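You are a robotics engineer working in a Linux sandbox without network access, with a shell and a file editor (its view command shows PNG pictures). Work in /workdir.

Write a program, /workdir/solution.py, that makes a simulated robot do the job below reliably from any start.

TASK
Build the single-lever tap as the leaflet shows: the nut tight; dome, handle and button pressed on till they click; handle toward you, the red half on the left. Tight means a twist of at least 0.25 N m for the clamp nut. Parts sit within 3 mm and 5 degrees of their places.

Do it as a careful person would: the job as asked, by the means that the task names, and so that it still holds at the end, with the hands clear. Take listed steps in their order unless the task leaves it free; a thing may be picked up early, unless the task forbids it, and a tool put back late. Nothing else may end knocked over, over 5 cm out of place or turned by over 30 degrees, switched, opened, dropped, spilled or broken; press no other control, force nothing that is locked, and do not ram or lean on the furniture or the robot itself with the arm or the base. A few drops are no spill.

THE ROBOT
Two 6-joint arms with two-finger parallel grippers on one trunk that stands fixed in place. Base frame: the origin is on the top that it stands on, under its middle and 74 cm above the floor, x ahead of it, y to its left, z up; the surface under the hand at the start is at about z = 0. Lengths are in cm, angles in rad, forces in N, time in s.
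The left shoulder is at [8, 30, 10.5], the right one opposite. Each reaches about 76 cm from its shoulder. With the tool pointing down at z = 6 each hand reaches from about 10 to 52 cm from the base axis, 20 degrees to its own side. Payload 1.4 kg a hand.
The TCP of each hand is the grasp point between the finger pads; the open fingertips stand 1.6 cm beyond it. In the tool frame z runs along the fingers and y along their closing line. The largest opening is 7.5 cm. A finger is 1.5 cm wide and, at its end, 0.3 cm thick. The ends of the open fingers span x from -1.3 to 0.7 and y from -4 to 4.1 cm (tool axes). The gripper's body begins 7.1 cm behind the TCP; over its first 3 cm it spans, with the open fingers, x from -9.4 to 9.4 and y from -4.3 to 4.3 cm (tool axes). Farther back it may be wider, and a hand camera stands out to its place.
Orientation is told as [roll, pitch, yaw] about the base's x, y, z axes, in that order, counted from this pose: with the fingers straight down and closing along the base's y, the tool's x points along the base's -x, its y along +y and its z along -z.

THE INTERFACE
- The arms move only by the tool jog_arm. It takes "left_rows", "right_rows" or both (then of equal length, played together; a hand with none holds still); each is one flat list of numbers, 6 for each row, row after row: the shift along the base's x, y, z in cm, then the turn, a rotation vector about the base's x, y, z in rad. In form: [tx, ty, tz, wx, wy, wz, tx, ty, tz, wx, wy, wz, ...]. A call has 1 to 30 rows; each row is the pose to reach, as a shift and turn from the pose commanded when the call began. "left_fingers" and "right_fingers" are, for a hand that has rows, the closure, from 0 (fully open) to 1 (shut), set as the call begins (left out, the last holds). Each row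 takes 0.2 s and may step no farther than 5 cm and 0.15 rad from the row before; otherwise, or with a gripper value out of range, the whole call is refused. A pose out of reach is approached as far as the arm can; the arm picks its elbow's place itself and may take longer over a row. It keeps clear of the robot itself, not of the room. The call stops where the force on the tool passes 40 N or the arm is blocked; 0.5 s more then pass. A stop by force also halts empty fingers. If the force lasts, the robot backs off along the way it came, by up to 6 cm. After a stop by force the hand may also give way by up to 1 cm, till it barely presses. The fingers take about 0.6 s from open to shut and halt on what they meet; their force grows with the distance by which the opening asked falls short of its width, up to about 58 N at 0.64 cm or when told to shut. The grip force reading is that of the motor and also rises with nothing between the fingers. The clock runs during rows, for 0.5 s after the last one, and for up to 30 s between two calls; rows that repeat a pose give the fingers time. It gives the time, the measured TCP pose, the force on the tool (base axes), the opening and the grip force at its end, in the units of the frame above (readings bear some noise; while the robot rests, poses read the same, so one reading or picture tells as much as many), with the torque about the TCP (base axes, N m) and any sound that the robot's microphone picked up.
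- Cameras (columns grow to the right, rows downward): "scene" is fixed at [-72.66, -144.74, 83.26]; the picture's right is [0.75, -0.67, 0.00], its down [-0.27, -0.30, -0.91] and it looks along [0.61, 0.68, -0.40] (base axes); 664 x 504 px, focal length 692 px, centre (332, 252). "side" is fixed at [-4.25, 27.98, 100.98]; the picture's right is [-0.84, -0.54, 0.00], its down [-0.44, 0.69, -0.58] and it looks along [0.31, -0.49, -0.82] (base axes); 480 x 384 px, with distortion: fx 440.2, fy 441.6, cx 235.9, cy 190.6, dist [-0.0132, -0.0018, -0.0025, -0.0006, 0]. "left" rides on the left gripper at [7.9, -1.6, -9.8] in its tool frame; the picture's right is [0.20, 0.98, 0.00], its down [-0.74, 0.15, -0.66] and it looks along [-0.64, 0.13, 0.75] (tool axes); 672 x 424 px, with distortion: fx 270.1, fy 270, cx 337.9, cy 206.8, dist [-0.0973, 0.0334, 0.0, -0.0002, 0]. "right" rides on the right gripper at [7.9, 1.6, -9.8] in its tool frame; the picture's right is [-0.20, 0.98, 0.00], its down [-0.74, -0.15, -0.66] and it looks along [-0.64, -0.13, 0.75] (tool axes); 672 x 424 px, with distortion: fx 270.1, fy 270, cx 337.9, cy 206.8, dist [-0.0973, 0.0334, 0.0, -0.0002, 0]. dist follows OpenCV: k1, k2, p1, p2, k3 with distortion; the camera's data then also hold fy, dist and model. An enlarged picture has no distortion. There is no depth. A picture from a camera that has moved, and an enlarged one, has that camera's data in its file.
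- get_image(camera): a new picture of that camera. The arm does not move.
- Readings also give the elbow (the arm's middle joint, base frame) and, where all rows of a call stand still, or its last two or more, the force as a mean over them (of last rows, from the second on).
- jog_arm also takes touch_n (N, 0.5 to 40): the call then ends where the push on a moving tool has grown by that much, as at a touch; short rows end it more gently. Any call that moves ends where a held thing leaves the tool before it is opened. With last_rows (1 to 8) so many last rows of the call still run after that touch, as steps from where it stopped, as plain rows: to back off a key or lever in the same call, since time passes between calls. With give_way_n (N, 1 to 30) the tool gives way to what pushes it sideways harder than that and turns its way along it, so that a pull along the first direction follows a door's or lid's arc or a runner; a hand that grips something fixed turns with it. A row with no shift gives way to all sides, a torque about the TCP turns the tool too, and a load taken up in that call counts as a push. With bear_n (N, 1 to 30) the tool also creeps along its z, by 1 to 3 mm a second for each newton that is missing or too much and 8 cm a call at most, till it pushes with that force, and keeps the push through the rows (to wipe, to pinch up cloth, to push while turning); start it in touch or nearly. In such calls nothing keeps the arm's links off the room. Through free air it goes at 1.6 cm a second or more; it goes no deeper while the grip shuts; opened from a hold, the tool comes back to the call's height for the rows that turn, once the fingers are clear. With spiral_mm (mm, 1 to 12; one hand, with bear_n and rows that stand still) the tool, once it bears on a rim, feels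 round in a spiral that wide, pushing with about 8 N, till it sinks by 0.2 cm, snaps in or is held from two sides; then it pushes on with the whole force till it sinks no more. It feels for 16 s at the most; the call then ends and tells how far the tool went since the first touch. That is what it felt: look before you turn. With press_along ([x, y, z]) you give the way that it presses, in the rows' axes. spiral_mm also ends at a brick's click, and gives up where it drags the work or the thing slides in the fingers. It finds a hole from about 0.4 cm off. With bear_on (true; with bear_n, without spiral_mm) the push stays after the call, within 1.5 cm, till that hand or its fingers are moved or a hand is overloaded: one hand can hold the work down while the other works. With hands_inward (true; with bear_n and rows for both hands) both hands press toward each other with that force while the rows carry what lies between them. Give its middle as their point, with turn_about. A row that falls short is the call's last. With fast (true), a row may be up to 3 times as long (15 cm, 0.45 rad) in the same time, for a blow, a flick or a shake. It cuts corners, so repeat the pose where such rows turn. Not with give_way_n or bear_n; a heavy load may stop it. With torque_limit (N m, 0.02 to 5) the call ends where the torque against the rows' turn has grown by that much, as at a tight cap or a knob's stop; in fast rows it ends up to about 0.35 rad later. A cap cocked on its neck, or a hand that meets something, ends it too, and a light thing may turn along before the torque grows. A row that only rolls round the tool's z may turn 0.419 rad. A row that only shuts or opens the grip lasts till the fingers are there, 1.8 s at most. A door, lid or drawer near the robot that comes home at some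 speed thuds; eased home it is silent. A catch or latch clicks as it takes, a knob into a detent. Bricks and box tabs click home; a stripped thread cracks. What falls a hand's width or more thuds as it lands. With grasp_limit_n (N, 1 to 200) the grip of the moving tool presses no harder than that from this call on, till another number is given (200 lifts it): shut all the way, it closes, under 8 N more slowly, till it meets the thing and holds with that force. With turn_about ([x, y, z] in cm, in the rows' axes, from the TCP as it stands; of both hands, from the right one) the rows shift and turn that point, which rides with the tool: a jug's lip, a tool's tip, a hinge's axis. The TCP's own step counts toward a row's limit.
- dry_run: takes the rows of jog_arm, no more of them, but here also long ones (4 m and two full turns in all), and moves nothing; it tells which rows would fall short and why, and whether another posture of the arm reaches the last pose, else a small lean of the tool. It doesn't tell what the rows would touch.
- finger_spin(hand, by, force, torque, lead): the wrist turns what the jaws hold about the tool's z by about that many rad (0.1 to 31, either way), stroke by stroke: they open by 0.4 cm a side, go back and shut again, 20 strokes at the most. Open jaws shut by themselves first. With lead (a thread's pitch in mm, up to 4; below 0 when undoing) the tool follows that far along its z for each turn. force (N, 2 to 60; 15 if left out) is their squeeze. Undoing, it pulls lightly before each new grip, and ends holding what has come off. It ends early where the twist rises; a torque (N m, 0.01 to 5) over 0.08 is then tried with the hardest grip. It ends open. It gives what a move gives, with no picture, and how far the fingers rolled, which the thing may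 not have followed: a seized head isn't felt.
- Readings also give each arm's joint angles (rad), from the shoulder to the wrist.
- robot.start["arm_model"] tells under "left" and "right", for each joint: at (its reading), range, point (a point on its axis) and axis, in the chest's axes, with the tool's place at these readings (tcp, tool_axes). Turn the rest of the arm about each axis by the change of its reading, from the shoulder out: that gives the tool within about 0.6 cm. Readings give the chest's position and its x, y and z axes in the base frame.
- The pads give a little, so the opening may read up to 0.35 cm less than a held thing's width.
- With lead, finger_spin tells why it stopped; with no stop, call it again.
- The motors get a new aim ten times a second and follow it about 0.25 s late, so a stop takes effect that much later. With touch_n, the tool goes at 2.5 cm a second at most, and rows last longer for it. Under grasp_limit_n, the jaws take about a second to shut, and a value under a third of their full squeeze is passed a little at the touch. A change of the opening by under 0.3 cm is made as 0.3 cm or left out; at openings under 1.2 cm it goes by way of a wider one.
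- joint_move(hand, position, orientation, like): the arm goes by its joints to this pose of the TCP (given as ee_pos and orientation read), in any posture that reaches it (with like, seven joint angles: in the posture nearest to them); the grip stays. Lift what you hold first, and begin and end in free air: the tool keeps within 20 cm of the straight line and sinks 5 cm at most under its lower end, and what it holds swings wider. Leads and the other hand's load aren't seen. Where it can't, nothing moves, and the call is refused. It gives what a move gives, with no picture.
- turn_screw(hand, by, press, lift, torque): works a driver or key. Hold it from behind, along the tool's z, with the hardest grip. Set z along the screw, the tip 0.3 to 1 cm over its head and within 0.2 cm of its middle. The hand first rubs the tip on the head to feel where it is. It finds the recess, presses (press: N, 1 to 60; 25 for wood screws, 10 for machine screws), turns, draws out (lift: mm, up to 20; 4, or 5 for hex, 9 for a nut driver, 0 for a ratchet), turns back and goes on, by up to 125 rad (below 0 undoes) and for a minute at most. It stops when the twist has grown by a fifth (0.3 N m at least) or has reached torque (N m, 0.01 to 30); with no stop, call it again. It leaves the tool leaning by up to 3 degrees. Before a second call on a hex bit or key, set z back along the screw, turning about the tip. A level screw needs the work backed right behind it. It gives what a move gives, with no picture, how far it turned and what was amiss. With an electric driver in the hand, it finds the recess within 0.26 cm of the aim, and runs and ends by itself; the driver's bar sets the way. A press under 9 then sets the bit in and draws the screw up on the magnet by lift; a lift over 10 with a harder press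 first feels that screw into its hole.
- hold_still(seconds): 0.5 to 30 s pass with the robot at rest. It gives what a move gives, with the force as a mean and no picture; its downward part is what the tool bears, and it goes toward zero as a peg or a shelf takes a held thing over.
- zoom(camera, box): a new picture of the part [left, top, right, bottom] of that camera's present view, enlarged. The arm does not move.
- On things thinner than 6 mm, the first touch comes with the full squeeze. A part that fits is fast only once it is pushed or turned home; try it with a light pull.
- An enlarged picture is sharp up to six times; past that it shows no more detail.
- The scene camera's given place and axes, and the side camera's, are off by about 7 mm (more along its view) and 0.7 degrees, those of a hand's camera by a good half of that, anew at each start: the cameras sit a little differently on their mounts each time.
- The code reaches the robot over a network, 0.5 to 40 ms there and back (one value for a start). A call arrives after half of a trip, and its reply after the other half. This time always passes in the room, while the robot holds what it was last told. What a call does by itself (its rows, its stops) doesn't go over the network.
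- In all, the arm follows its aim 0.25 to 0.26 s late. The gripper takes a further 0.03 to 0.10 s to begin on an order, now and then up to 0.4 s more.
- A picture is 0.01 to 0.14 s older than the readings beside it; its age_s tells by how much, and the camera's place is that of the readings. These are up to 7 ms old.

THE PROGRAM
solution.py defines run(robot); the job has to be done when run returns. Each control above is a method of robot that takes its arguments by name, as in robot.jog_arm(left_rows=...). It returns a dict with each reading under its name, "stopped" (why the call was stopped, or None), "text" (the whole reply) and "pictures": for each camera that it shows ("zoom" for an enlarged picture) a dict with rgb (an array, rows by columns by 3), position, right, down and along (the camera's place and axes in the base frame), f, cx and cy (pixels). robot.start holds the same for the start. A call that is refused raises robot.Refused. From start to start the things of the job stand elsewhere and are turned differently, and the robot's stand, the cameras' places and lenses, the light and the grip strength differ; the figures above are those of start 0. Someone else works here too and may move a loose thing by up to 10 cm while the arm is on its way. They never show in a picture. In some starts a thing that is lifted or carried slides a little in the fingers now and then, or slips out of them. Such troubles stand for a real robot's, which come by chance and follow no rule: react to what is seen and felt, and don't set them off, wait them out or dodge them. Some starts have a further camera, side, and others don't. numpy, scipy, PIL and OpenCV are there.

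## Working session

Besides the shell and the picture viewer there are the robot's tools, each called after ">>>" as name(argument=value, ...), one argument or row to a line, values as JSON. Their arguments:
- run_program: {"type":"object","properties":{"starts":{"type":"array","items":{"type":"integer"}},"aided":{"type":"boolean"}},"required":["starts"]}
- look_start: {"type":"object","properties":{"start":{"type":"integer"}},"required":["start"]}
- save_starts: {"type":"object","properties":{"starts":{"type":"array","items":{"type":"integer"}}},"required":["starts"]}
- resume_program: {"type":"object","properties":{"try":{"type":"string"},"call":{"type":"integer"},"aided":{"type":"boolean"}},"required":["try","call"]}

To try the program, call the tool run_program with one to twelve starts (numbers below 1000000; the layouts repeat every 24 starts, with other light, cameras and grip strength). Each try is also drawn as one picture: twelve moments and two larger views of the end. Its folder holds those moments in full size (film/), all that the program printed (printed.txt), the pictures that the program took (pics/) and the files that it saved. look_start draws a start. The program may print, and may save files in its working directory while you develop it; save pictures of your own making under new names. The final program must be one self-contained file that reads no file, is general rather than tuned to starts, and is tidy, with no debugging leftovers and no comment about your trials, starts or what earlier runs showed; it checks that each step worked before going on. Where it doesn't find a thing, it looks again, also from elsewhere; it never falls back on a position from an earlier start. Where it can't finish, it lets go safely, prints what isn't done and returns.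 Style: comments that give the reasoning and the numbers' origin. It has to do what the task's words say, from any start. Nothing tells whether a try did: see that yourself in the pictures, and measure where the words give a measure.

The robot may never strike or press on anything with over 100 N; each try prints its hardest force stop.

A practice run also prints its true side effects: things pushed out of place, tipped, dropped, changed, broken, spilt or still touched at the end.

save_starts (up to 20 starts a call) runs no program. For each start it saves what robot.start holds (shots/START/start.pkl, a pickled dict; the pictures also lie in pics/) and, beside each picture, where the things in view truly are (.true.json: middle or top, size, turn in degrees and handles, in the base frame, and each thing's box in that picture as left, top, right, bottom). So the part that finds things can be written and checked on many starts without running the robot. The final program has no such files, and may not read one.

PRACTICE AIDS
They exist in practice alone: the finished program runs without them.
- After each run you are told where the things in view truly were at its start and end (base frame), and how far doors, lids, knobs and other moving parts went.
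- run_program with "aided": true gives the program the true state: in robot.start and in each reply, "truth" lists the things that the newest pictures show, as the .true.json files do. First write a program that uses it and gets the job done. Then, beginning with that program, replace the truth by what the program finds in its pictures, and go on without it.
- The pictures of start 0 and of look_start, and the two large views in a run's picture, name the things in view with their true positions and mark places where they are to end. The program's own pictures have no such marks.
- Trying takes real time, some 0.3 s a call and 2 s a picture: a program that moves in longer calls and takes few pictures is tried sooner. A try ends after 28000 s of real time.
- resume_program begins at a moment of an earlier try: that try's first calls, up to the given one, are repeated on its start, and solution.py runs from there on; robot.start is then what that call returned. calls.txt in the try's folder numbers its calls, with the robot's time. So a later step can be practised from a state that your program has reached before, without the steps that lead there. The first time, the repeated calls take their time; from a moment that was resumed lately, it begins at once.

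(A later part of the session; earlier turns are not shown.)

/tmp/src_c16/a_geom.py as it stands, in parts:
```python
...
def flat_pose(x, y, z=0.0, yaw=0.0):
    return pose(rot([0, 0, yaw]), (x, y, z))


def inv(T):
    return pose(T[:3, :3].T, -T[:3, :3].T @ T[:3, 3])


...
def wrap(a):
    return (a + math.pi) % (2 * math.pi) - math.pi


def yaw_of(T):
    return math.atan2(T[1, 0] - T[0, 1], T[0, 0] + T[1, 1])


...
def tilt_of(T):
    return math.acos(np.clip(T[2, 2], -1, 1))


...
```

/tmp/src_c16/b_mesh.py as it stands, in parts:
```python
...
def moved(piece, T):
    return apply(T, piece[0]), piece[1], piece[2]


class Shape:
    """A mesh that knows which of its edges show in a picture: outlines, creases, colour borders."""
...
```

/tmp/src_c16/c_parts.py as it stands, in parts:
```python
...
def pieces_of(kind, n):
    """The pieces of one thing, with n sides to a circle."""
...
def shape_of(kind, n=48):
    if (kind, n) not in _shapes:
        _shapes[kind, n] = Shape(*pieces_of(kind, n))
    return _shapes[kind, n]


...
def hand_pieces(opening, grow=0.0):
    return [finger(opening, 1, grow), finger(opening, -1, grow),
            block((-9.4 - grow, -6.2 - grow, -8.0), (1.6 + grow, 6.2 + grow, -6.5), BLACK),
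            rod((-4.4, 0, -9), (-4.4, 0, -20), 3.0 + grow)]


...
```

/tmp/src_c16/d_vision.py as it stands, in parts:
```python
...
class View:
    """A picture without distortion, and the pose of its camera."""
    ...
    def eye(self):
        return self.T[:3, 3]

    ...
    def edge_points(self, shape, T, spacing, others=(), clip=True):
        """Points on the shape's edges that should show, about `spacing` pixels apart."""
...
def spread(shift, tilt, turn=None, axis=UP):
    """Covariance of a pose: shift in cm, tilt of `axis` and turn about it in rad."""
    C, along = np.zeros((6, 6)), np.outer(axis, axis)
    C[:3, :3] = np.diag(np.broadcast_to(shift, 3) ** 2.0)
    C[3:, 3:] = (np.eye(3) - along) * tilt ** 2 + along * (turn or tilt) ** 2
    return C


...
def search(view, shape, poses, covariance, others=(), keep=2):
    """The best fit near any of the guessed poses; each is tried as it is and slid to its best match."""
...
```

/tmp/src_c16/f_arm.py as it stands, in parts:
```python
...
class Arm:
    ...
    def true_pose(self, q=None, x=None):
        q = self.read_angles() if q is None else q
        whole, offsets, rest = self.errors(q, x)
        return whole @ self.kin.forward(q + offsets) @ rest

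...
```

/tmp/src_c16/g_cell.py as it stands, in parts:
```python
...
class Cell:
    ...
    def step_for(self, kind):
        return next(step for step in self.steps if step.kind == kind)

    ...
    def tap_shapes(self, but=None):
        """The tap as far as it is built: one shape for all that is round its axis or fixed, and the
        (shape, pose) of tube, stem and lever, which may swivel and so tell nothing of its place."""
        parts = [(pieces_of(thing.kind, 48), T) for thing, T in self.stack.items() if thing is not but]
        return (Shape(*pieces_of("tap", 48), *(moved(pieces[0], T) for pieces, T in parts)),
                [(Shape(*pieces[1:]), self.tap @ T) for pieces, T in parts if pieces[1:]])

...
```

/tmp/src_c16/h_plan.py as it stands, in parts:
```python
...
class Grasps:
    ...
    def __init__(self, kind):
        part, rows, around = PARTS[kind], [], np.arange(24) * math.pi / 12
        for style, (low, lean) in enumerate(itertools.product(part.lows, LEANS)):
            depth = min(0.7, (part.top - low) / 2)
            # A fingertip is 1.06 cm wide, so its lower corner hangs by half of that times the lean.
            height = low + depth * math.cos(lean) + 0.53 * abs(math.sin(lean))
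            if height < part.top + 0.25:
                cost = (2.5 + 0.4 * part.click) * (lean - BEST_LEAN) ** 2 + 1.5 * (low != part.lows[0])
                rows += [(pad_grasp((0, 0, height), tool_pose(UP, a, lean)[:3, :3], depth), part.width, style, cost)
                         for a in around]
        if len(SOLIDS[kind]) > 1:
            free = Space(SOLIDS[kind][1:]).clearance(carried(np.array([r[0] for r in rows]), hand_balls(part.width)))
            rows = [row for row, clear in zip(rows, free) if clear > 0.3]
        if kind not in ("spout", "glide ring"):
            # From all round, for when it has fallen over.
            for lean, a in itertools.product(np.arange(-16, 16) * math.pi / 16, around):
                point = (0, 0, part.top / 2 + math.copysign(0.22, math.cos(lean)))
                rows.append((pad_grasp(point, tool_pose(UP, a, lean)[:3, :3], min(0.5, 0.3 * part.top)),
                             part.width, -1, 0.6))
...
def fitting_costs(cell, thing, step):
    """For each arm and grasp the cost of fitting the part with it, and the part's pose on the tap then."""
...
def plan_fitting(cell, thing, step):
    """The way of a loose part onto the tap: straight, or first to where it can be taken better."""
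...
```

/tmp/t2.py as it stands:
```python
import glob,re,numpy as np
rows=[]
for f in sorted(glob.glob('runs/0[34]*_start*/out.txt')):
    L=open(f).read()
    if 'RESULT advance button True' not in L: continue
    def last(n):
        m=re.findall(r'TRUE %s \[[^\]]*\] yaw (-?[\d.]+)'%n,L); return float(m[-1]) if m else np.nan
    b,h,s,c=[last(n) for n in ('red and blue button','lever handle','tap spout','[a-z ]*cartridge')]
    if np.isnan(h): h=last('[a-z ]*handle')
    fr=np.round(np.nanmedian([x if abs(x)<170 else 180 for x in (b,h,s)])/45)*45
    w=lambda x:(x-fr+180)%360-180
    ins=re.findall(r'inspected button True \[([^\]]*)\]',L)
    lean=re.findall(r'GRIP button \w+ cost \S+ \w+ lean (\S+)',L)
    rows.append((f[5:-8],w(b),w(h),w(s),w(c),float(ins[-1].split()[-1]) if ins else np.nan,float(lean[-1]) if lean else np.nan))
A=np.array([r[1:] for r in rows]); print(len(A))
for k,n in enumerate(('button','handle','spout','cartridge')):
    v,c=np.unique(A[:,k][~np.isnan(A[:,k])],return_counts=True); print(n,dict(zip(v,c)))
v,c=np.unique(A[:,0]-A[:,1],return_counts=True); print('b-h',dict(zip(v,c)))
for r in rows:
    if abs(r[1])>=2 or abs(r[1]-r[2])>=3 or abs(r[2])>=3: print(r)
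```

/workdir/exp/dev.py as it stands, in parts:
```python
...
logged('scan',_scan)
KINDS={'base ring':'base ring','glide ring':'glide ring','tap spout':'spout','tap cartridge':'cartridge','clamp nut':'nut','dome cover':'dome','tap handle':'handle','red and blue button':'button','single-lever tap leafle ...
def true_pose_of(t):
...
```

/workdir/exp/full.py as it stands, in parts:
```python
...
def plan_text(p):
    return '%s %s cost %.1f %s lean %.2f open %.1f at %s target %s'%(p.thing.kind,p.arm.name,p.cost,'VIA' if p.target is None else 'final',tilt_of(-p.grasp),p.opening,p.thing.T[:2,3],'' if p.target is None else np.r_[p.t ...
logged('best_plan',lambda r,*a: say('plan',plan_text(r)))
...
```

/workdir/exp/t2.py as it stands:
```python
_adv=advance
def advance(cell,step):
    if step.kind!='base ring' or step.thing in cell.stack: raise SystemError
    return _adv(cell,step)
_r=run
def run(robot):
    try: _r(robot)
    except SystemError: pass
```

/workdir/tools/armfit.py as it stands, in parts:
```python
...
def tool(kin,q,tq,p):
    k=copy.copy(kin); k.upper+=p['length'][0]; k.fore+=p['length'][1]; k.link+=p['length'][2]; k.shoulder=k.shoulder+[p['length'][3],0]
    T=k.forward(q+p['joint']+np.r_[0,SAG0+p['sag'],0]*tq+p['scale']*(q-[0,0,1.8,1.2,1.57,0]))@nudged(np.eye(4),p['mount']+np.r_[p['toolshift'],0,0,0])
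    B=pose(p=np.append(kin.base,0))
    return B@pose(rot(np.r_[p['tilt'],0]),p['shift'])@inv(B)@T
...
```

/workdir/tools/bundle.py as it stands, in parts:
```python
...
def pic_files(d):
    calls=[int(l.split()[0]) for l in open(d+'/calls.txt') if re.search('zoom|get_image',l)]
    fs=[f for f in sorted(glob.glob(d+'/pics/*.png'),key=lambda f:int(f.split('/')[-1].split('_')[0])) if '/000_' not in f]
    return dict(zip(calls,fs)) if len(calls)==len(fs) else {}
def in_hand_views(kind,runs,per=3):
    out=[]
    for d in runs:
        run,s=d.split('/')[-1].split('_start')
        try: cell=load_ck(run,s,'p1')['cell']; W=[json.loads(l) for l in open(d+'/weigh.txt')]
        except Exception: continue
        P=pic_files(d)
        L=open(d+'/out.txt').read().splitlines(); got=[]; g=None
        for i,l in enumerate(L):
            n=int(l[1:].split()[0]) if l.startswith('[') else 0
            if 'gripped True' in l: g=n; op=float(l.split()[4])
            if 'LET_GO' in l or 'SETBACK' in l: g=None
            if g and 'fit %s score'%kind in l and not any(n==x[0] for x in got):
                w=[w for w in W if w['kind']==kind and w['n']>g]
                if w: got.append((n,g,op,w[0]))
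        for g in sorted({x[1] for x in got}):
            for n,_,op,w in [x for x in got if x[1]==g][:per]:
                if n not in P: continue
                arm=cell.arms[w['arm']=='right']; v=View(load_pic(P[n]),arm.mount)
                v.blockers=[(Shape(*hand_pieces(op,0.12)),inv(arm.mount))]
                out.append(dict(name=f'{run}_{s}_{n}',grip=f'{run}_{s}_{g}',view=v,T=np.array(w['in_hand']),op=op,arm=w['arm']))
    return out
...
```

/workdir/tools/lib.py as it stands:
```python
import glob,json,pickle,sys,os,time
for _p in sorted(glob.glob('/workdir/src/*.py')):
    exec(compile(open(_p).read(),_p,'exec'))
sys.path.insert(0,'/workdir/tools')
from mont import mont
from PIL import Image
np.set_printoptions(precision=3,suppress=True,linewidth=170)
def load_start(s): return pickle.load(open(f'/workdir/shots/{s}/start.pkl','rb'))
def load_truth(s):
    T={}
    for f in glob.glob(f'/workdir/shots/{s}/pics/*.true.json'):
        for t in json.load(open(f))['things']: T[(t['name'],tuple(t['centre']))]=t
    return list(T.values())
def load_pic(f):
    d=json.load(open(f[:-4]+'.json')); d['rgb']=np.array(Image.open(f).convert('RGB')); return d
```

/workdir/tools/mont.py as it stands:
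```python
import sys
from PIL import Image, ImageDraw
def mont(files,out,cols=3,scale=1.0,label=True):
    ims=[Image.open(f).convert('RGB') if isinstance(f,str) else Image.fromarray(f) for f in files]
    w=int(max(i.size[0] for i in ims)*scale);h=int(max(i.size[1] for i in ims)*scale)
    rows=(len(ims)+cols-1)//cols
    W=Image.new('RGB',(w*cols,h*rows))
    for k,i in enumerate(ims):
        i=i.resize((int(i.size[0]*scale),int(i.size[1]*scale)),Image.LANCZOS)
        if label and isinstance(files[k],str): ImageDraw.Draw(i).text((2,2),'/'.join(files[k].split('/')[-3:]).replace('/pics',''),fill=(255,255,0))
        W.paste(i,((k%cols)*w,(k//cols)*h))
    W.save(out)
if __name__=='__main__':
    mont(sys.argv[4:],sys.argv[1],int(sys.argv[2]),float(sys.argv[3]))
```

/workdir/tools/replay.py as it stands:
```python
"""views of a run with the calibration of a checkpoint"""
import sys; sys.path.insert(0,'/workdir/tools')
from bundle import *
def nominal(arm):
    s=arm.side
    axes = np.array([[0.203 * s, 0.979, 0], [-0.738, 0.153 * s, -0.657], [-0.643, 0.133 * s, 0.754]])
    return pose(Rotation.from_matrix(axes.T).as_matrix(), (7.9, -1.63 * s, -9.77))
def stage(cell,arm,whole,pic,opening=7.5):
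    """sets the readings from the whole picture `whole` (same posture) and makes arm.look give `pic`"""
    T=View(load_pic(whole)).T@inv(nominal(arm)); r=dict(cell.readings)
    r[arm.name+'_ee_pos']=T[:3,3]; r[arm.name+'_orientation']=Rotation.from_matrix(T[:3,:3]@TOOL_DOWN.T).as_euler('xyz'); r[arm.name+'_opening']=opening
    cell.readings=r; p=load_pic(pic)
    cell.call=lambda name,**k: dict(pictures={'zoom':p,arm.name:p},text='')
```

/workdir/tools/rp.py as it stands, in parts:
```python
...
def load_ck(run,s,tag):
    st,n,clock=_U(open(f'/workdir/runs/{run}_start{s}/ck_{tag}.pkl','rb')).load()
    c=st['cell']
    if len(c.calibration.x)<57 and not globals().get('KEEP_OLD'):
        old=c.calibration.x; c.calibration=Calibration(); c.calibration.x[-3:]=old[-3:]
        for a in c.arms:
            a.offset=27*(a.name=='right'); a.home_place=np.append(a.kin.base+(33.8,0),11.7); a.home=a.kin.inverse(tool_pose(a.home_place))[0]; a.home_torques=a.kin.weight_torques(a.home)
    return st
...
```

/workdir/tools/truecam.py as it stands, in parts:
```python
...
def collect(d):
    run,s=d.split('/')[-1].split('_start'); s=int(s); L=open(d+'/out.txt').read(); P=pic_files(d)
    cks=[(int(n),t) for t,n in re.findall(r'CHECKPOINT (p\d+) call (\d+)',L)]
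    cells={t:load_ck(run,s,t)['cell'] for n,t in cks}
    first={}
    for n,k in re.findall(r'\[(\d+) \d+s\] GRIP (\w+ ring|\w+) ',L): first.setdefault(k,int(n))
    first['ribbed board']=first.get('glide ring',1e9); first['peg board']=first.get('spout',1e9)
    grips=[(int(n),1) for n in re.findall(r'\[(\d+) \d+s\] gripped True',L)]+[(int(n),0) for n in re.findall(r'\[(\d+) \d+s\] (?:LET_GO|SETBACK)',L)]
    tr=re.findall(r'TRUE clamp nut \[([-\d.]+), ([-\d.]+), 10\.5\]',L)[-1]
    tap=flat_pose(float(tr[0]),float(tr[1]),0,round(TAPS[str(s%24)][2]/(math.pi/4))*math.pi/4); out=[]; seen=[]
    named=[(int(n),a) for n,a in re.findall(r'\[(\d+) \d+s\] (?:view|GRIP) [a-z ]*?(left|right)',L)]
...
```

View /tmp/m.png

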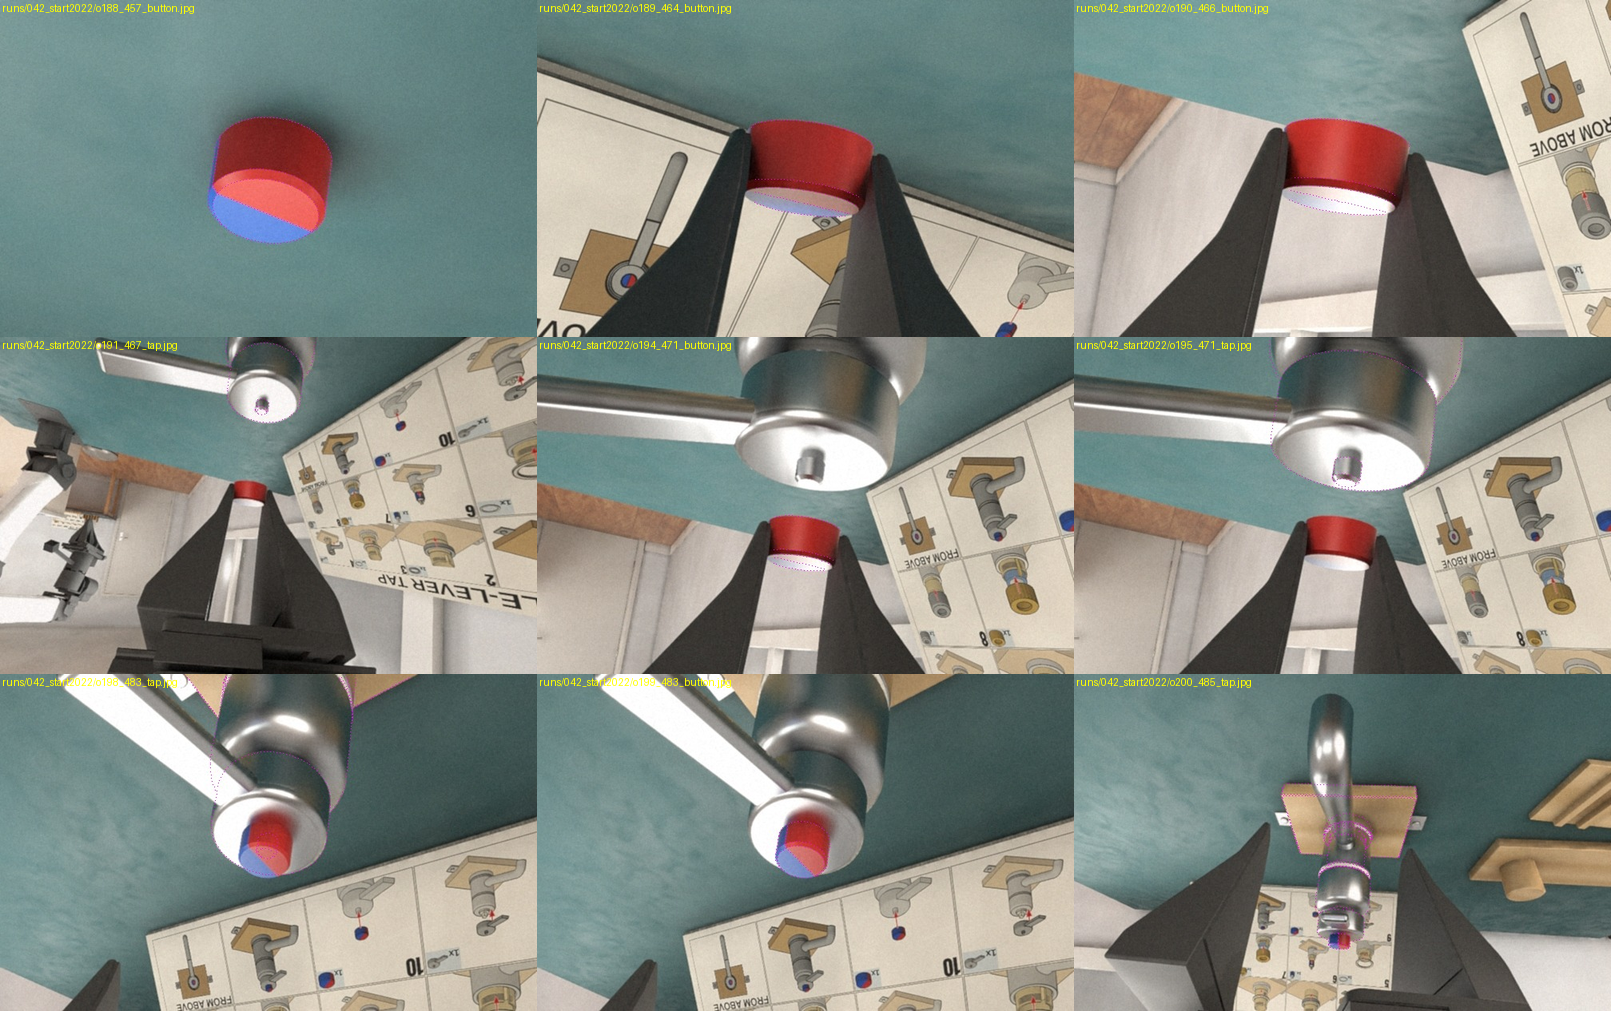

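```bash
cd /workdir; grep -n "    def look" -A24 src/f_arm.py; grep -n "class View" -A30 src/d_vision.py; grep -n "def true_pose" -A6 src/f_arm.py; grep -n "^CLAMPED" -B2 -A2 src/*.py; cat tools/rp.py | head -40
```

```text
231:    def look(self, at=None, radius=None):
232-        """A picture of the hand's camera: all of it, or enlarged round a ball at `at`."""
233-        T = self.true_pose()
234-        if at is None:
235-            picture = self.cell.call("get_image", camera=self.name)["pictures"][self.name]
236-        else:
237-            box = zoom_box(self.lens, apply(inv(T @ self.mount), at), radius)
238-            picture = self.cell.call("zoom", camera=self.name, box=box)["pictures"]["zoom"]
239-        view = View(picture, T @ self.mount)
240-        view.gains = self.gains
241-        other = self.cell.other(self)
242-        # Of the arm itself only the hand and the foot can get into the picture.
243-        rods = MAST + arm_rods(other, other.read_angles()) + arm_rods(self, self.read_angles())[:1]
244-        robot = Shape(*(rod(a, b, r + 1) for a, b, r in rods),
245-                      *(moved(piece, other.true_pose()) for piece in hand_pieces(other.opening, 1)))
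246-        view.blockers = [(Shape(*hand_pieces(self.opening, 0.12)), inv(self.mount)), (robot, inv(view.T))]
247-        return view
248-
249-    def fit_mount(self, picture):
250-        """Finds the camera's place and its colour cast from the fingers that it sees; gives the fit's score."""
251-        view = View(picture, self.mount)
252-        fingers = Shape(*(finger(self.opening, side, count=6) for side in (1, -1)))
253-        fingers.creased[:] = False
254-        best = Fit(np.eye(4))
255-        for depth in (0, -0.4, 0.4, -0.8, 0.8):
2:class View:
3-    """A picture without distortion, and the pose of its camera."""
4-
5-    def __init__(self, picture, T=None):
6-        rgb, self.f = picture["rgb"], float(picture["f"])
7-        self.centre = np.array([picture["cx"], picture["cy"]], float) - 0.5
8-        if picture.get("dist") is not None:
9-            K = np.array([[self.f, 0, self.centre[0]], [0, picture.get("fy", self.f), self.centre[1]], [0, 0, 1]])
10-            square = K.copy()
11-            square[1, 1] = self.f
12-            rgb = cv2.undistort(rgb, K, np.array(picture["dist"], float), None, square)
13-        self.rgb = rgb
14-        self.size = np.array(rgb.shape[1::-1])
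15-        self.smooth = cv2.GaussianBlur(rgb.astype(np.float32), (0, 0), 0.7)
16-        axes = np.array([picture["right"], picture["down"], picture["along"]], float).T
17-        self.T = pose(Rotation.from_matrix(axes).as_matrix(), picture["position"]) if T is None else T
18-        # An edge within this many pixels counts as found: 1.3, or 0.25 mm at the hand's distance.
19-        self.tolerance = max(1.3, self.f * 0.025 / 13)
20-        self.blockers = []  # (shape, pose in the camera's axes) of what stands in the way
21-        self.gains = np.ones(3, np.float32)  # for red, green and blue, to take out the camera's cast
22-        self._responses = None
23-
24-    @property
25-    def eye(self):
26-        return self.T[:3, 3]
27-
28-    def pixels(self, C):
29-        return self.centre + self.f * C[..., :2] / np.maximum(C[..., 2:], 0.3)
30-
31-    def project(self, P):
32-        return self.pixels(apply(inv(self.T), P))
132:    def true_pose(self, q=None, x=None):
133-        q = self.read_angles() if q is None else q
134-        whole, offsets, rest = self.errors(q, x)
135-        return whole @ self.kin.forward(q + offsets) @ rest
136-
137-    def chain(self, q):
138-        """Kinematics.chain for joint readings (..., 6), true to a few mm."""
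src/g_cell.py-1-# ------------------------------------------------------------- the workplace
src/g_cell.py:2:CLAMPED = spread(0.005, 0.0005)
src/g_cell.py-3-
src/g_cell.py-4-
import sys,io; sys.path.insert(0,'/workdir/tools')
from sv import *
class _U(pickle.Unpickler):
    def persistent_load(self,p): return globals()[p[1]] if p[0]=='cls' else None
def load_ck(run,s,tag):
    st,n,clock=_U(open(f'/workdir/runs/{run}_start{s}/ck_{tag}.pkl','rb')).load()
    c=st['cell']
    if len(c.calibration.x)<57 and not globals().get('KEEP_OLD'):
        old=c.calibration.x; c.calibration=Calibration(); c.calibration.x[-3:]=old[-3:]
        for a in c.arms:
            a.offset=27*(a.name=='right'); a.home_place=np.append(a.kin.base+(33.8,0),11.7); a.home=a.kin.inverse(tool_pose(a.home_place))[0]; a.home_torques=a.kin.weight_torques(a.home)
    return st
def whole_views(run,s,cell):
    for f in sorted(glob.glob(f'/workdir/runs/{run}_start{s}/pics/*.png')):
        name=f.split('_')[-1][:-4]
        if name not in('left','right') or f.split('/')[-1].startswith('000'): continue
        arm=cell.arms[name=='right']; v=View(load_pic(f))
        v.blockers=[(Shape(*hand_pieces(0,0.12)),inv(arm.mount))]
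        yield f.split('/')[-1],arm,v
```

```bash
cd /workdir; cat > /tmp/t3.py <<'E'
import sys; sys.path.insert(0,'/workdir/tools')
from replay import *
import lib,re
out=[]
for d in sorted(glob.glob('runs/04[012]_start*')):
    run,s=d.split('/')[-1].split('_start'); L=open(d+'/out.txt').read()
    if 'RESULT advance button True' not in L: continue
    part=L[L.rindex('APPROACH button'):]
    tag=re.findall(r'CHECKPOINT (p\d+)',part)
    if not tag: continue
    cell=load_ck(run,s,tag[0])['cell']; P=pic_files(d)
    sees=[int(n) for n in re.findall(r'\[(\d+) \d+s\]   see z',part)]
    W=[w for w in map(json.loads,open(d+'/weigh.txt')) if w['kind']=='button']
    def last(n):
        m=re.findall(r'TRUE %s \[[^\]]*\] yaw (-?[\d.]+)'%n,L); return float(m[-1])
    b,h=last('red and blue button'),last('[a-z ]*handle'); fr=np.round(h/45)*45 if abs(h)<170 else 180
    wr=lambda x:(x-fr+180)%360-180
    H=next(t for t in cell.things if t.kind=='handle'); res=[]
    for n in sees[:3]:
        w=[w for w in W if w['n']<n][-1]; arm=cell.arms[w['arm']=='right']
        if n not in P or n-w['n']>1: continue
        q=np.array(w['read']); tool=arm.true_pose(q); v=View(load_pic(P[n]),tool@arm.mount)
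        v.blockers=[(Shape(*hand_pieces(1.87,0.12)),inv(arm.mount))]
        held=tool@np.array(w['in_hand'])
        shape,others=cell.tap_shapes(but=next(t for t in cell.things if t.kind=='button'))
        others=[(shape_of('button'),held)]
        parts=[(pieces_of(t.kind,48),T) for t,T in cell.stack.items() if t.kind!='button']
        full=Shape(*pieces_of('tap',48),*(moved(p[0],T) for p,T in parts),moved(pieces_of('handle',48)[1],cell.stack[H]))
        T=cell.tap; C=np.zeros((6,6)); 
        cov=spread(0.15,0.008,0.05)
        piv=np.eye(6); piv[:3,3:]=np.cross(np.eye(3),(0,0,-14.)).T; cov=piv@cov@piv.T
        f=search(v,full,[T@flat_pose(0,0,0,a) for a in np.arange(-4,5)*0.02],cov,others,keep=9)
        e=v.edge_points(Shape(moved(pieces_of('handle',48)[1],cell.stack[H])),f.T,4.,[(shape,f.T),*others])
        lever=yaw_of(f.T@cell.stack[H]); 
        res.append((math.degrees(wrap(yaw_of(held)-lever)),f.score,len(e['P'])))
    print(run,s,'true b %+d h %+d  b-h %+d'%(wr(b),wr(h),wr(b)-wr(h)),'believed h %+.1f'%math.degrees(yaw_of(cell.stack[H])),' seen b-h',' '.join('%+.1f(%.2f,%d)'%r for r in res),flush=True)
E
python /tmp/t3.py
```

```text
041 1011 true b +0 h -1  b-h +1 believed h -0.6  seen b-h +0.3(0.90,86) +0.1(0.91,120) -0.0(0.91,138)
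041 1012 true b +0 h +0  b-h +0 believed h -0.2  seen b-h +1.0(0.84,42) +0.8(0.86,74) +0.8(0.91,104)
041 1015 true b +2 h +1  b-h +1 believed h -0.1  seen b-h -0.6(0.92,120) -0.4(0.86,121) -0.3(0.86,123)
041 1016 true b +0 h +0  b-h +0 believed h +0.4  seen b-h +0.1(0.92,51) -0.1(0.94,92) -0.3(0.95,122)
041 1017 true b -1 h +0  b-h -1 believed h -0.6  seen b-h +0.6(0.89,45) +0.2(0.88,68) +0.1(0.89,88)
041 1023 true b +0 h +0  b-h +0 believed h +0.5  seen b-h -0.2(0.88,43) -0.0(0.91,67) -0.5(0.94,95)
041 1026 true b +0 h +0  b-h +0 believed h -0.2  seen b-h -0.7(0.94,128) -0.4(0.94,126) -0.3(0.93,124)
041 1027 true b +0 h +0  b-h +0 believed h +0.2  seen b-h -0.1(0.86,89) -0.2(0.85,114) -0.3(0.82,145)
041 1029 true b +0 h -1  b-h +1 believed h -0.6  seen b-h +0.7(0.85,44) +1.3(0.87,65) +0.8(0.92,101)
041 64 true b -1 h +0  b-h -1 believed h -0.3  seen b-h -0.1(0.90,114) -0.1(0.88,134) +0.4(0.86,132)
041 70 true b -1 h -1  b-h +0 believed h -0.8  seen b-h +0.7(0.93,114) +0.4(0.93,136) +0.9(0.94,137)
041 71 true b +0 h +0  b-h +0 believed h +0.1  seen b-h +0.1(0.88,51) +0.4(0.78,105) +0.1(0.75,129)
042 2016 true b -1 h -1  b-h +0 believed h -0.8  seen b-h -0.0(0.91,116) +0.2(0.91,133) +0.3(0.89,129)
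042 2017 true b +0 h +0  b-h +0 believed h +0.3  seen b-h +0.3(0.90,84) -0.2(0.81,114) -0.0(0.77,134)
042 2018 true b -1 h +0  b-h -1 believed h -0.9  seen b-h +0.7(0.93,40) +0.1(0.87,58) +0.6(0.89,77)
042 2021 true b +0 h -1  b-h +1 believed h -1.0  seen b-h +0.3(0.90,59) +0.3(0.86,89) +0.2(0.88,121)
042 2022 true b +3 h -1  b-h +4 believed h -0.4  seen b-h +1.0(0.90,134) +0.5(0.89,134) +1.0(0.85,131)
042 2023 true b +2 h +1  b-h +1 believed h +0.8  seen b-h +0.2(0.92,120) +0.4(0.94,121) +0.5(0.96,122)
042 2026 true b +0 h +0  b-h +0 believed h +0.3  seen b-h -0.2(0.93,60) -0.5(0.94,94) -0.4(0.96,128)
042 2027 true b +0 h +0  b-h +0 believed h +0.7  seen b-h -0.5(0.94,44) +0.2(0.93,66) -0.2(0.94,89)
042 2028 true b +0 h +0  b-h +0 believed h -1.0  seen b-h +1.0(0.91,43) +0.5(0.96,76) +0.4(0.92,111)
042 2029 true b +1 h +0  b-h +1 believed h +0.5  seen b-h -0.5(0.89,43) -0.3(0.88,59) -0.4(0.87,80)
042 2030 true b +0 h +0  b-h +0 believed h -0.2  seen b-h +0.6(0.94,96) +0.5(0.95,118) +0.5(0.96,147)
042 2036 true b +0 h +0  b-h +0 believed h +0.1  seen b-h +0.1(0.91,83) -0.1(0.95,115) -0.4(0.97,132)
```

```bash
cd /workdir; cat >> /tmp/t2.py <<'E'
print()
for l in np.unique(A[:,5]): print(l, [(r[0][4:],int(r[1]-r[2])) for r in rows if r[6]==l and (l>0.45)], A[A[:,5]==l,0]-A[A[:,5]==l,1])
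E
sed -i 's#runs/0\[34\]\*_start#runs/0[234]*_start#' /tmp/t2.py; python /tmp/t2.py | sed 's/np.float64//g; s/np.int64//g'
```

```text
68
button {(-2.0): (3), (-1.0): (16), (0.0): (38), (1.0): (5), (2.0): (3), (3.0): (2), (4.0): (1)}
handle {(-2.0): (2), (-1.0): (20), (0.0): (31), (1.0): (12), (2.0): (1), (3.0): (2)}
spout {(-1.0): (10), (0.0): (47), (1.0): (11)}
cartridge {(-1.0): (5), (0.0): (49), (1.0): (13), (2.0): (1)}
b-h {(-2.0): (1), (-1.0): (15), (0.0): (38), (1.0): (12), (4.0): (2)}
('026_start8', (2.0), (3.0), (0.0), (1.0), 1.87, 0.36)
('029_start26', (-2.0), (-2.0), (0.0), (0.0), -1.74, 0.36)
('029_start27', (3.0), (3.0), (-1.0), (1.0), 2.3, 0.36)
('029_start30', (4.0), (0.0), (0.0), (0.0), 4.26, 0.72)
('029_start34', (-2.0), (-1.0), (0.0), (-1.0), -1.98, 0.36)
('037_start48', (-2.0), (0.0), (0.0), (0.0), -1.9, 0.72)
('041_start1015', (2.0), (1.0), (0.0), (0.0), 2.96, 0.48)
('042_start2022', (3.0), (-1.0), (1.0), (0.0), 2.52, 0.72)
('042_start2023', (2.0), (1.0), (0.0), (0.0), 2.06, 0.48)

0.24 [] [-1.]
0.36 [] [ 0. -1.  0.  0. -1. -1.  0. -1.  1.  0. -1.  1.  0.  0.  0.  0. -1.  0.
  0. -1.  1.  0.  0.  0.  1. -1.  0.  1. -1.  0.  0.  1.  0.  0.  1.  0.]
0.48 [('start4', 0), ('start38', -1), ('start40', 0), ('start47', 0), ('start50', 1), ('start56', 1), ('start66', 0), ('start79', -1), ('start103', 0), ('start62', 0), ('start67', 0), ('start76', 0), ('start1012', 0), ('start1015', 1), ('start1016', 0), ('start1026', 0), ('start1027', 0), ('start2023', 1), ('start2030', 0)] [ 0. -1.  0.  0.  1.  1.  0. -1.  0.  0.  0.  0.  0.  1.  0.  0.  0.  1.
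  0.]
0.6 [('start0', -1), ('start60', 0), ('start71', 0), ('start2016', 0), ('start2028', 0)] [-1.  0.  0.  0.  0.]
0.72 [('start12', -1), ('start30', 4), ('start36', 0), ('start48', -2), ('start54', 1), ('start2022', 4)] [-1.  4.  0. -2.  1.  4.]
0.95 [('start17', -1)] [-1.]
```

```bash
cd /workdir; cat > /tmp/t4.py <<'E'
import sys; sys.path.insert(0,'/workdir/tools')
from replay import *
import lib,re
for d in ('runs/042_start2022','runs/029_start30','runs/037_start48'):
    run,s=d.split('/')[-1].split('_start'); L=open(d+'/out.txt').read()
    part=L[L.rindex('===== advance button'):]
    tag=re.findall(r'CHECKPOINT (p\d+)',part)
    print(d); print('\n'.join(l[:150] for l in part.splitlines() if re.search('TRUE red|gripped|fit button|GRIP',l)))
    try:
        cell=load_ck(run,s,tag[0])['cell']
        for w in map(json.loads,open(d+'/weigh.txt')):
            if w['kind']=='button':
                arm=cell.arms[w['arm']=='right']; H=np.array(w['in_hand']); T=arm.true_pose(np.array(w['read']))@H
                print(w['n'],'believed yaw %.1f'%((math.degrees(yaw_of(T))+90+180)%360-180),'in-hand y of x axis %.1f'%math.degrees(math.atan2(H[1,0],H[1,1])),np.round(w['read'],2))
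    except Exception as e: print(e)
E
python /tmp/t4.py
```

```text
runs/042_start2022
[454 790s]    fit button score 0.96 n 534 surprise 0 [-0.04  0.01  0.03 -0.05 -0.   -0.4 ] LOCATE o187
[454 790s]    TRUE red and blue button [41.6, -7.2, 0.5] yaw 12.0 tilt 0 [0.0, 1.0]
[454 790s] GRIP button left cost 4.9 final lean 0.72 open 3.8 at [41.61 -7.31] target [ 0.   0.  14.7 -0. ]
[457 797s]    fit button score 0.99 n 460 surprise 1 [ 0.06  0.14  0.1  -0.02 -0.17  0.18] LOCATE o188
[457 797s]    TRUE red and blue button [41.6, -7.2, 0.5] yaw 12.0 tilt 0 [0.0, 1.0]
[462 810s] gripped True 1.87 57.1 [0.99 0.94 0.91 1.15 2.3  1.47] [ 0.   -0.   -0.08  0.21 -0.23 -0.02]
[464 814s]    fit button score 0.99 n 232 surprise 0 [-0.06 -0.03  0.04 -0.24  0.11  0.2 ]  o189
[464 814s]    TRUE red and blue button [41.7, -7.3, 5.5] yaw 13.0 tilt 0 [5.0, 6.0]
[466 820s]    fit button score 0.89 n 233 surprise 0 [-0.01  0.06  0.03  0.07  0.23  0.36]  o190
[466 820s]    TRUE red and blue button [37.0, 24.4, 20.5] yaw -88.0 tilt 0 [20.0, 21.0]
[469 824s]    fit button score 0.93 n 191 surprise 0 [0.01 0.01 0.02 0.02 0.15 0.1 ]  o192
[471 828s]    fit button score 0.91 n 191 surprise 0 [0.   0.02 0.02 0.03 0.2  0.14]  o194
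[471 828s]    TRUE red and blue button [37.0, 24.5, 17.1] yaw -87.0 tilt 0 [16.6, 17.6]
[473 831s]    fit button score 0.89 n 193 surprise 0 [0.   0.02 0.02 0.   0.17 0.15]  o196
[474 835s]    TRUE red and blue button [36.9, 24.5, 15.3] yaw -87.0 tilt 1 [14.8, 15.9]
[479 843s]    TRUE red and blue button [36.9, 24.5, 15.2] yaw -87.0 tilt 0 [14.7, 15.7]
[483 848s]    fit button score 0.95 n 253 surprise 0 [-0.02 -0.03 -0.01 -0.23 -0.31  2.74]  o199
[483 848s]    TRUE red and blue button [36.9, 24.5, 15.2] yaw -87.0 tilt 0 [14.7, 15.7]
463 believed yaw 12.3 in-hand y of x axis -105.0 [0.99 0.96 0.68 1.36 2.3  1.47]
468 believed yaw -90.4 in-hand y of x axis -104.6 [-0.09  0.02  1.59  1.36  0.87 -1.33]
470 believed yaw -90.4 in-hand y of x axis -104.9 [-0.1   0.02  1.63  1.33  0.87 -1.33]
472 believed yaw -90.1 in-hand y of x axis -104.8 [-0.09  0.01  1.68  1.29  0.87 -1.32]
runs/029_start30
[473 856s]    fit button score 0.96 n 525 surprise 3 [-0.12  0.02  0.17 -0.2  -0.08 -0.27] LOCATE o182
[473 856s]    TRUE red and blue button [41.6, -7.2, 0.5] yaw 12.0 tilt 0 [0.0, 1.0]
[473 856s] GRIP button left cost 4.9 final lean 0.72 open 3.8 at [40.93 -7.13] target [ 0.   0.  14.7 -0. ]
[476 863s]    fit button score 0.94 n 451 surprise 0 [ 0.04  0.04  0.02 -0.22  0.05  0.09] LOCATE o183
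[476 863s]    TRUE red and blue button [41.6, -7.2, 0.5] yaw 12.0 tilt 0 [0.0, 1.0]
[479 871s] gripped True 1.87 56.9 [0.99 0.94 0.91 1.15 2.29 1.46] [-0.    0.01 -0.05 -0.13  0.11  0.16]
[481 875s]    fit button score 0.98 n 234 surprise 0 [-0.    0.    0.02 -0.17  0.16  0.11]  o184
[481 875s]    TRUE red and blue button [41.6, -7.3, 5.9] yaw 12.0 tilt 0 [5.4, 6.4]
[483 881s]    fit button score 0.74 n 92 surprise 0 [ 0.01 -0.03 -0.02 -0.27 -0.08 -0.03]  o185
[483 881s]    fit button score 0.88 n 90 surprise 0 [ 0.1  -0.34 -0.24 -2.2  -0.53  0.06]  o186
[485 885s]    fit button score 0.65 n 195 surprise 0 [-0.   -0.   -0.01 -0.32 -0.01 -0.01]  o188
[485 885s]    fit button score 0.69 n 198 surprise 0 [-0.12  0.44  0.09  1.6   0.54 -0.01]  o189
[487 889s]    fit button score 0.68 n 195 surprise 0 [-0.   -0.01  0.   -0.13  0.09 -0.07]  o191
[487 889s]    fit button score 0.75 n 197 surprise 0 [-0.12  0.45  0.1   2.08  0.62  0.06]  o192
[489 894s]    fit button score 0.78 n 197 surprise 0 [-0.    0.01  0.    0.06  0.07  0.13]  o194
[489 894s]    TRUE red and blue button [36.8, 24.5, 17.0] yaw -85.0 tilt 1 [16.5, 17.5]
[491 898s]    fit button score 0.77 n 197 surprise 0 [-0.01  0.01  0.01 -0.12 -0.01  0.07]  o196
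[492 902s]    TRUE red and blue button [36.9, 24.5, 15.3] yaw -86.0 tilt 1 [14.8, 15.8]
[495 906s]    TRUE red and blue button [36.9, 24.5, 15.2] yaw -86.0 tilt 0 [14.7, 15.7]
[499 912s]    fit button score 0.92 n 253 surprise 0 [-0.01 -0.02 -0.02 -0.2  -0.24  4.54]  o199
[499 912s]    TRUE red and blue button [36.9, 24.5, 15.2] yaw -86.0 tilt 0 [14.7, 15.7]
480 believed yaw 13.8 in-hand y of x axis -105.2 [0.99 0.97 0.65 1.39 2.29 1.47]
484 believed yaw -88.8 in-hand y of x axis -105.0 [-0.24  0.02  1.68  1.37  0.63 -1.49]
486 believed yaw -89.3 in-hand y of x axis -105.0 [-0.23  0.02  1.71  1.34  0.64 -1.49]
488 believed yaw -88.7 in-hand y of x axis -104.9 [-0.09  0.01  1.63  1.32  0.88 -1.32]
490 believed yaw -88.4 in-hand y of x axis -104.8 [-0.09  0.    1.68  1.28  0.89 -1.31]
runs/037_start48
[494 965s]    fit button score 0.97 n 533 surprise 1 [-0.05 -0.02  0.03 -0.01 -0.07 -0.88] LOCATE o177
[494 965s]    TRUE red and blue button [41.3, -34.2, 0.5] yaw -99.0 tilt 0 [0.0, 1.0]
[494 965s] GRIP button right cost 5.3 final lean 0.72 open 3.8 at [ 41.39 -34.21] target [ 0.   0.  14.7  0. ]
[497 970s]    fit button score 0.99 n 447 surprise 0 [-0.   -0.04  0.04 -0.05 -0.06  0.39] LOCATE o178
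[497 970s]    TRUE red and blue button [41.3, -34.2, 0.5] yaw -99.0 tilt 0 [0.0, 1.0]
[500 979s] gripped True 1.88 57.5 [-0.36  0.37  1.88  0.86  0.83 -1.51] [ 0.    0.02 -0.04 -0.14  0.04 -0.14]
[502 982s]    fit button score 0.95 n 231 surprise 0 [-0.01 -0.01  0.03  0.12 -0.01  0.08]  o179
[502 982s]    TRUE red and blue button [41.5, -34.3, 5.4] yaw -100.0 tilt 0 [4.9, 5.9]
[504 985s]    fit button score 0.99 n 232 surprise 0 [-0.02 -0.04  0.04  0.11 -0.    0.03]  o180
[504 985s]    TRUE red and blue button [36.9, -25.4, 19.6] yaw -91.0 tilt 0 [19.1, 20.1]
[507 989s]    fit button score 0.98 n 196 surprise 0 [-0.01 -0.03  0.04  0.3  -0.09  0.04]  o182
[509 992s]    fit button score 0.99 n 196 surprise 0 [-0.01 -0.03  0.04  0.26 -0.09  0.01]  o184
[509 992s]    TRUE red and blue button [37.1, -25.4, 17.2] yaw -91.0 tilt 0 [16.7, 17.7]
[511 996s]    fit button score 0.98 n 197 surprise 0 [-0.02 -0.04  0.04  0.29 -0.16  0.  ]  o186
[512 1000s]    TRUE red and blue button [37.0, -25.6, 15.3] yaw -91.0 tilt 1 [14.8, 15.8]
[515 1004s]    TRUE red and blue button [37.0, -25.5, 15.2] yaw -92.0 tilt 0 [14.7, 15.7]
[519 1010s]    fit button score 0.94 n 252 surprise 0 [ 0.01 -0.02  0.01 -0.42 -0.22 -1.65]  o189
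[519 1010s]    TRUE red and blue button [37.0, -25.5, 15.2] yaw -92.0 tilt 0 [14.7, 15.7]
501 believed yaw -98.8 in-hand y of x axis 105.1 [-0.36  0.31  1.75  1.06  0.84 -1.51]
506 believed yaw -90.2 in-hand y of x axis 105.2 [-0.13  0.08  1.53  1.43  0.84 -1.39]
508 believed yaw -90.2 in-hand y of x axis 105.2 [-0.13  0.08  1.57  1.4   0.84 -1.39]
510 believed yaw -90.1 in-hand y of x axis 105.1 [-0.13  0.07  1.62  1.36  0.84 -1.4 ]
```

```bash
cd /workdir; python - <<'E'
import sys; sys.path.insert(0,'tools'); from ed import *
sub('src/h_plan.py','''1.5 * (low != part.lows[0])
''','''1.5 * (low != part.lows[0])
                # With more lean, neither the button's top nor the tap's board shows, and these tell its turn.
                cost += 3 * (kind == "button" and lean > 0.6)
''')
E
cat > /tmp/t5.py <<'E'
import sys; sys.path.insert(0,'/workdir/tools')
from replay import *
import lib,re
for d in sorted(glob.glob('runs/04[12]_start*'))+['runs/037_start48']:
    run,s=d.split('/')[-1].split('_start'); L=open(d+'/out.txt').read()
    tag=re.findall(r'CHECKPOINT (p\d+)',L[:L.rindex('===== advance button')])[-1]
    old=re.findall(r'plan button (\w+ cost \S+ \w+ lean \S+)',L)[0]
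    try:
        cell=load_ck(run,s,tag)['cell']; step=cell.step_for('button'); b=next(t for t in cell.things if t.kind=='button')
        p=plan_fitting(cell,b,step); new='%s cost %.1f %s lean %.2f'%(p.arm.name,p.cost,'VIA' if p.target is None else 'final',tilt_of(-p.grasp))
        if new!=old: print(run,s,int(s)%24,old,'->',new,'best direct',fitting_costs(cell,b,step)[0].min(1))
    except Exception as e: print(run,s,'ERR',e)
E
python /tmp/t5.py
```

```text
041 1029 21 left cost 6.6 VIA lean 0.72 -> left cost 6.7 VIA lean 0.00 best direct [1.749 6.902]
042 2022 6 left cost 4.9 final lean 0.72 -> left cost 5.8 VIA lean 0.48 best direct [1.617 9.407]
037 48 0 right cost 6.0 final lean 0.72 -> right cost 6.1 final lean 0.60 best direct [10.226  1.656]
```

```bash
cd /workdir; for x in "2016 shut" "2022 shut" "2018 where"; do set -- $x; echo "## $1"; grep -B16 -A7 "SETBACK.*$2" runs/042_start$1/out.txt | grep -E "TRUE|located|SETBACK|GRIP|LET_GO|steady" | cut -c1-170 | tail -16; done
```

```text
## 2016
[240 473s] located nut off 0.18 [ 22.63 -35.86  -0.02]
[240 473s]    TRUE clamp nut [22.6, -35.9, 1.3] yaw -31.0 tilt 0 [0.0, 2.6]
[240 473s] GRIP nut right cost 1.6 final lean 0.36 open 6.6 at [ 22.63 -35.86] target [-0.    0.    9.2  -3.14]
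[242 478s]   steady [ 0.19 -0.01  0.19  0.3  -0.55 -0.05]
[243 478s] located nut off 0.16 [ 22.76 -35.81  -0.02]
[243 478s]    TRUE clamp nut [22.6, -35.9, 1.3] yaw -31.0 tilt 0 [0.0, 2.6]
[244 482s]   steady [-0.14 -0.   -0.1  -0.08  0.15  0.03]
[245 484s]   steady [ 0.09  0.07 -0.01  0.14 -0.01  0.32]
[246 487s]   steady [ 0.17 -0.02  0.07  0.01 -0.11  0.14]
[247 490s]   steady [-0.11  0.07 -0.02  0.    0.07 -0.01]
[250 495s] SETBACK the fingers didn't shut on the nut
## 2022
[409 685s] located handle off 0.02 [50.15 22.71  2.61]
[409 685s]    TRUE tap handle [47.5, 21.8, 1.7] yaw -73.0 tilt 0 [0.0, 3.4]
[409 685s] GRIP handle left cost 25.1 VIA lean 2.36 open 6.3 at [50.15 22.71] target 
[411 695s]   steady [-0.02 -0.04  0.05 -0.05 -0.06 -0.28]
[412 695s] located handle off 0.54 [49.93 23.29  2.6 ]
[412 695s]    TRUE tap handle [47.5, 21.8, 1.7] yaw -73.0 tilt 0 [0.0, 3.4]
[413 698s]   steady [ 0.07  0.01  0.04  0.18 -0.04  0.1 ]
[414 698s] located handle off 0.09 [49.84 23.28  2.61]
[414 698s]    TRUE tap handle [47.5, 21.8, 1.7] yaw -73.0 tilt 0 [0.0, 3.4]
[415 702s]   steady [-0.07  0.03 -0.06 -0.11  0.1   0.08]
[416 705s]   steady [ 0.09 -0.04  0.24 -0.28 -0.51  0.09]
[417 707s]   steady [ 0.02 -0.07  0.07 -0.33 -0.16 -0.05]
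[420 712s] SETBACK the fingers didn't shut on the handle
## 2018
[223 447s]   steady [-0.05  0.09 -0.11  0.16  0.12 -0.05]
[224 450s]   steady [-0.04  0.04  0.01 -0.06  0.17 -0.05]
[225 453s]   steady [ 0.09  0.42  0.36  1.2  -0.15 -0.3 ]
[225 453s] LET_GO cartridge [19.99  6.44  0.17]
[232 469s] located cartridge off 0.03 [19.49  6.26  0.  ]
[232 469s]    TRUE tap cartridge [19.7, 6.4, 3.0] yaw 119.0 tilt 0 [0.0, 6.0]
[232 469s] GRIP cartridge left cost 1.5 final lean 0.48 open 5.3 at [19.49  6.26] target [0. 0. 8. 0.]
[235 477s]   steady [-0.05 -0.02 -0.01  0.04  0.19  0.04]
[237 477s] SETBACK the cartridge isn't where it was
```

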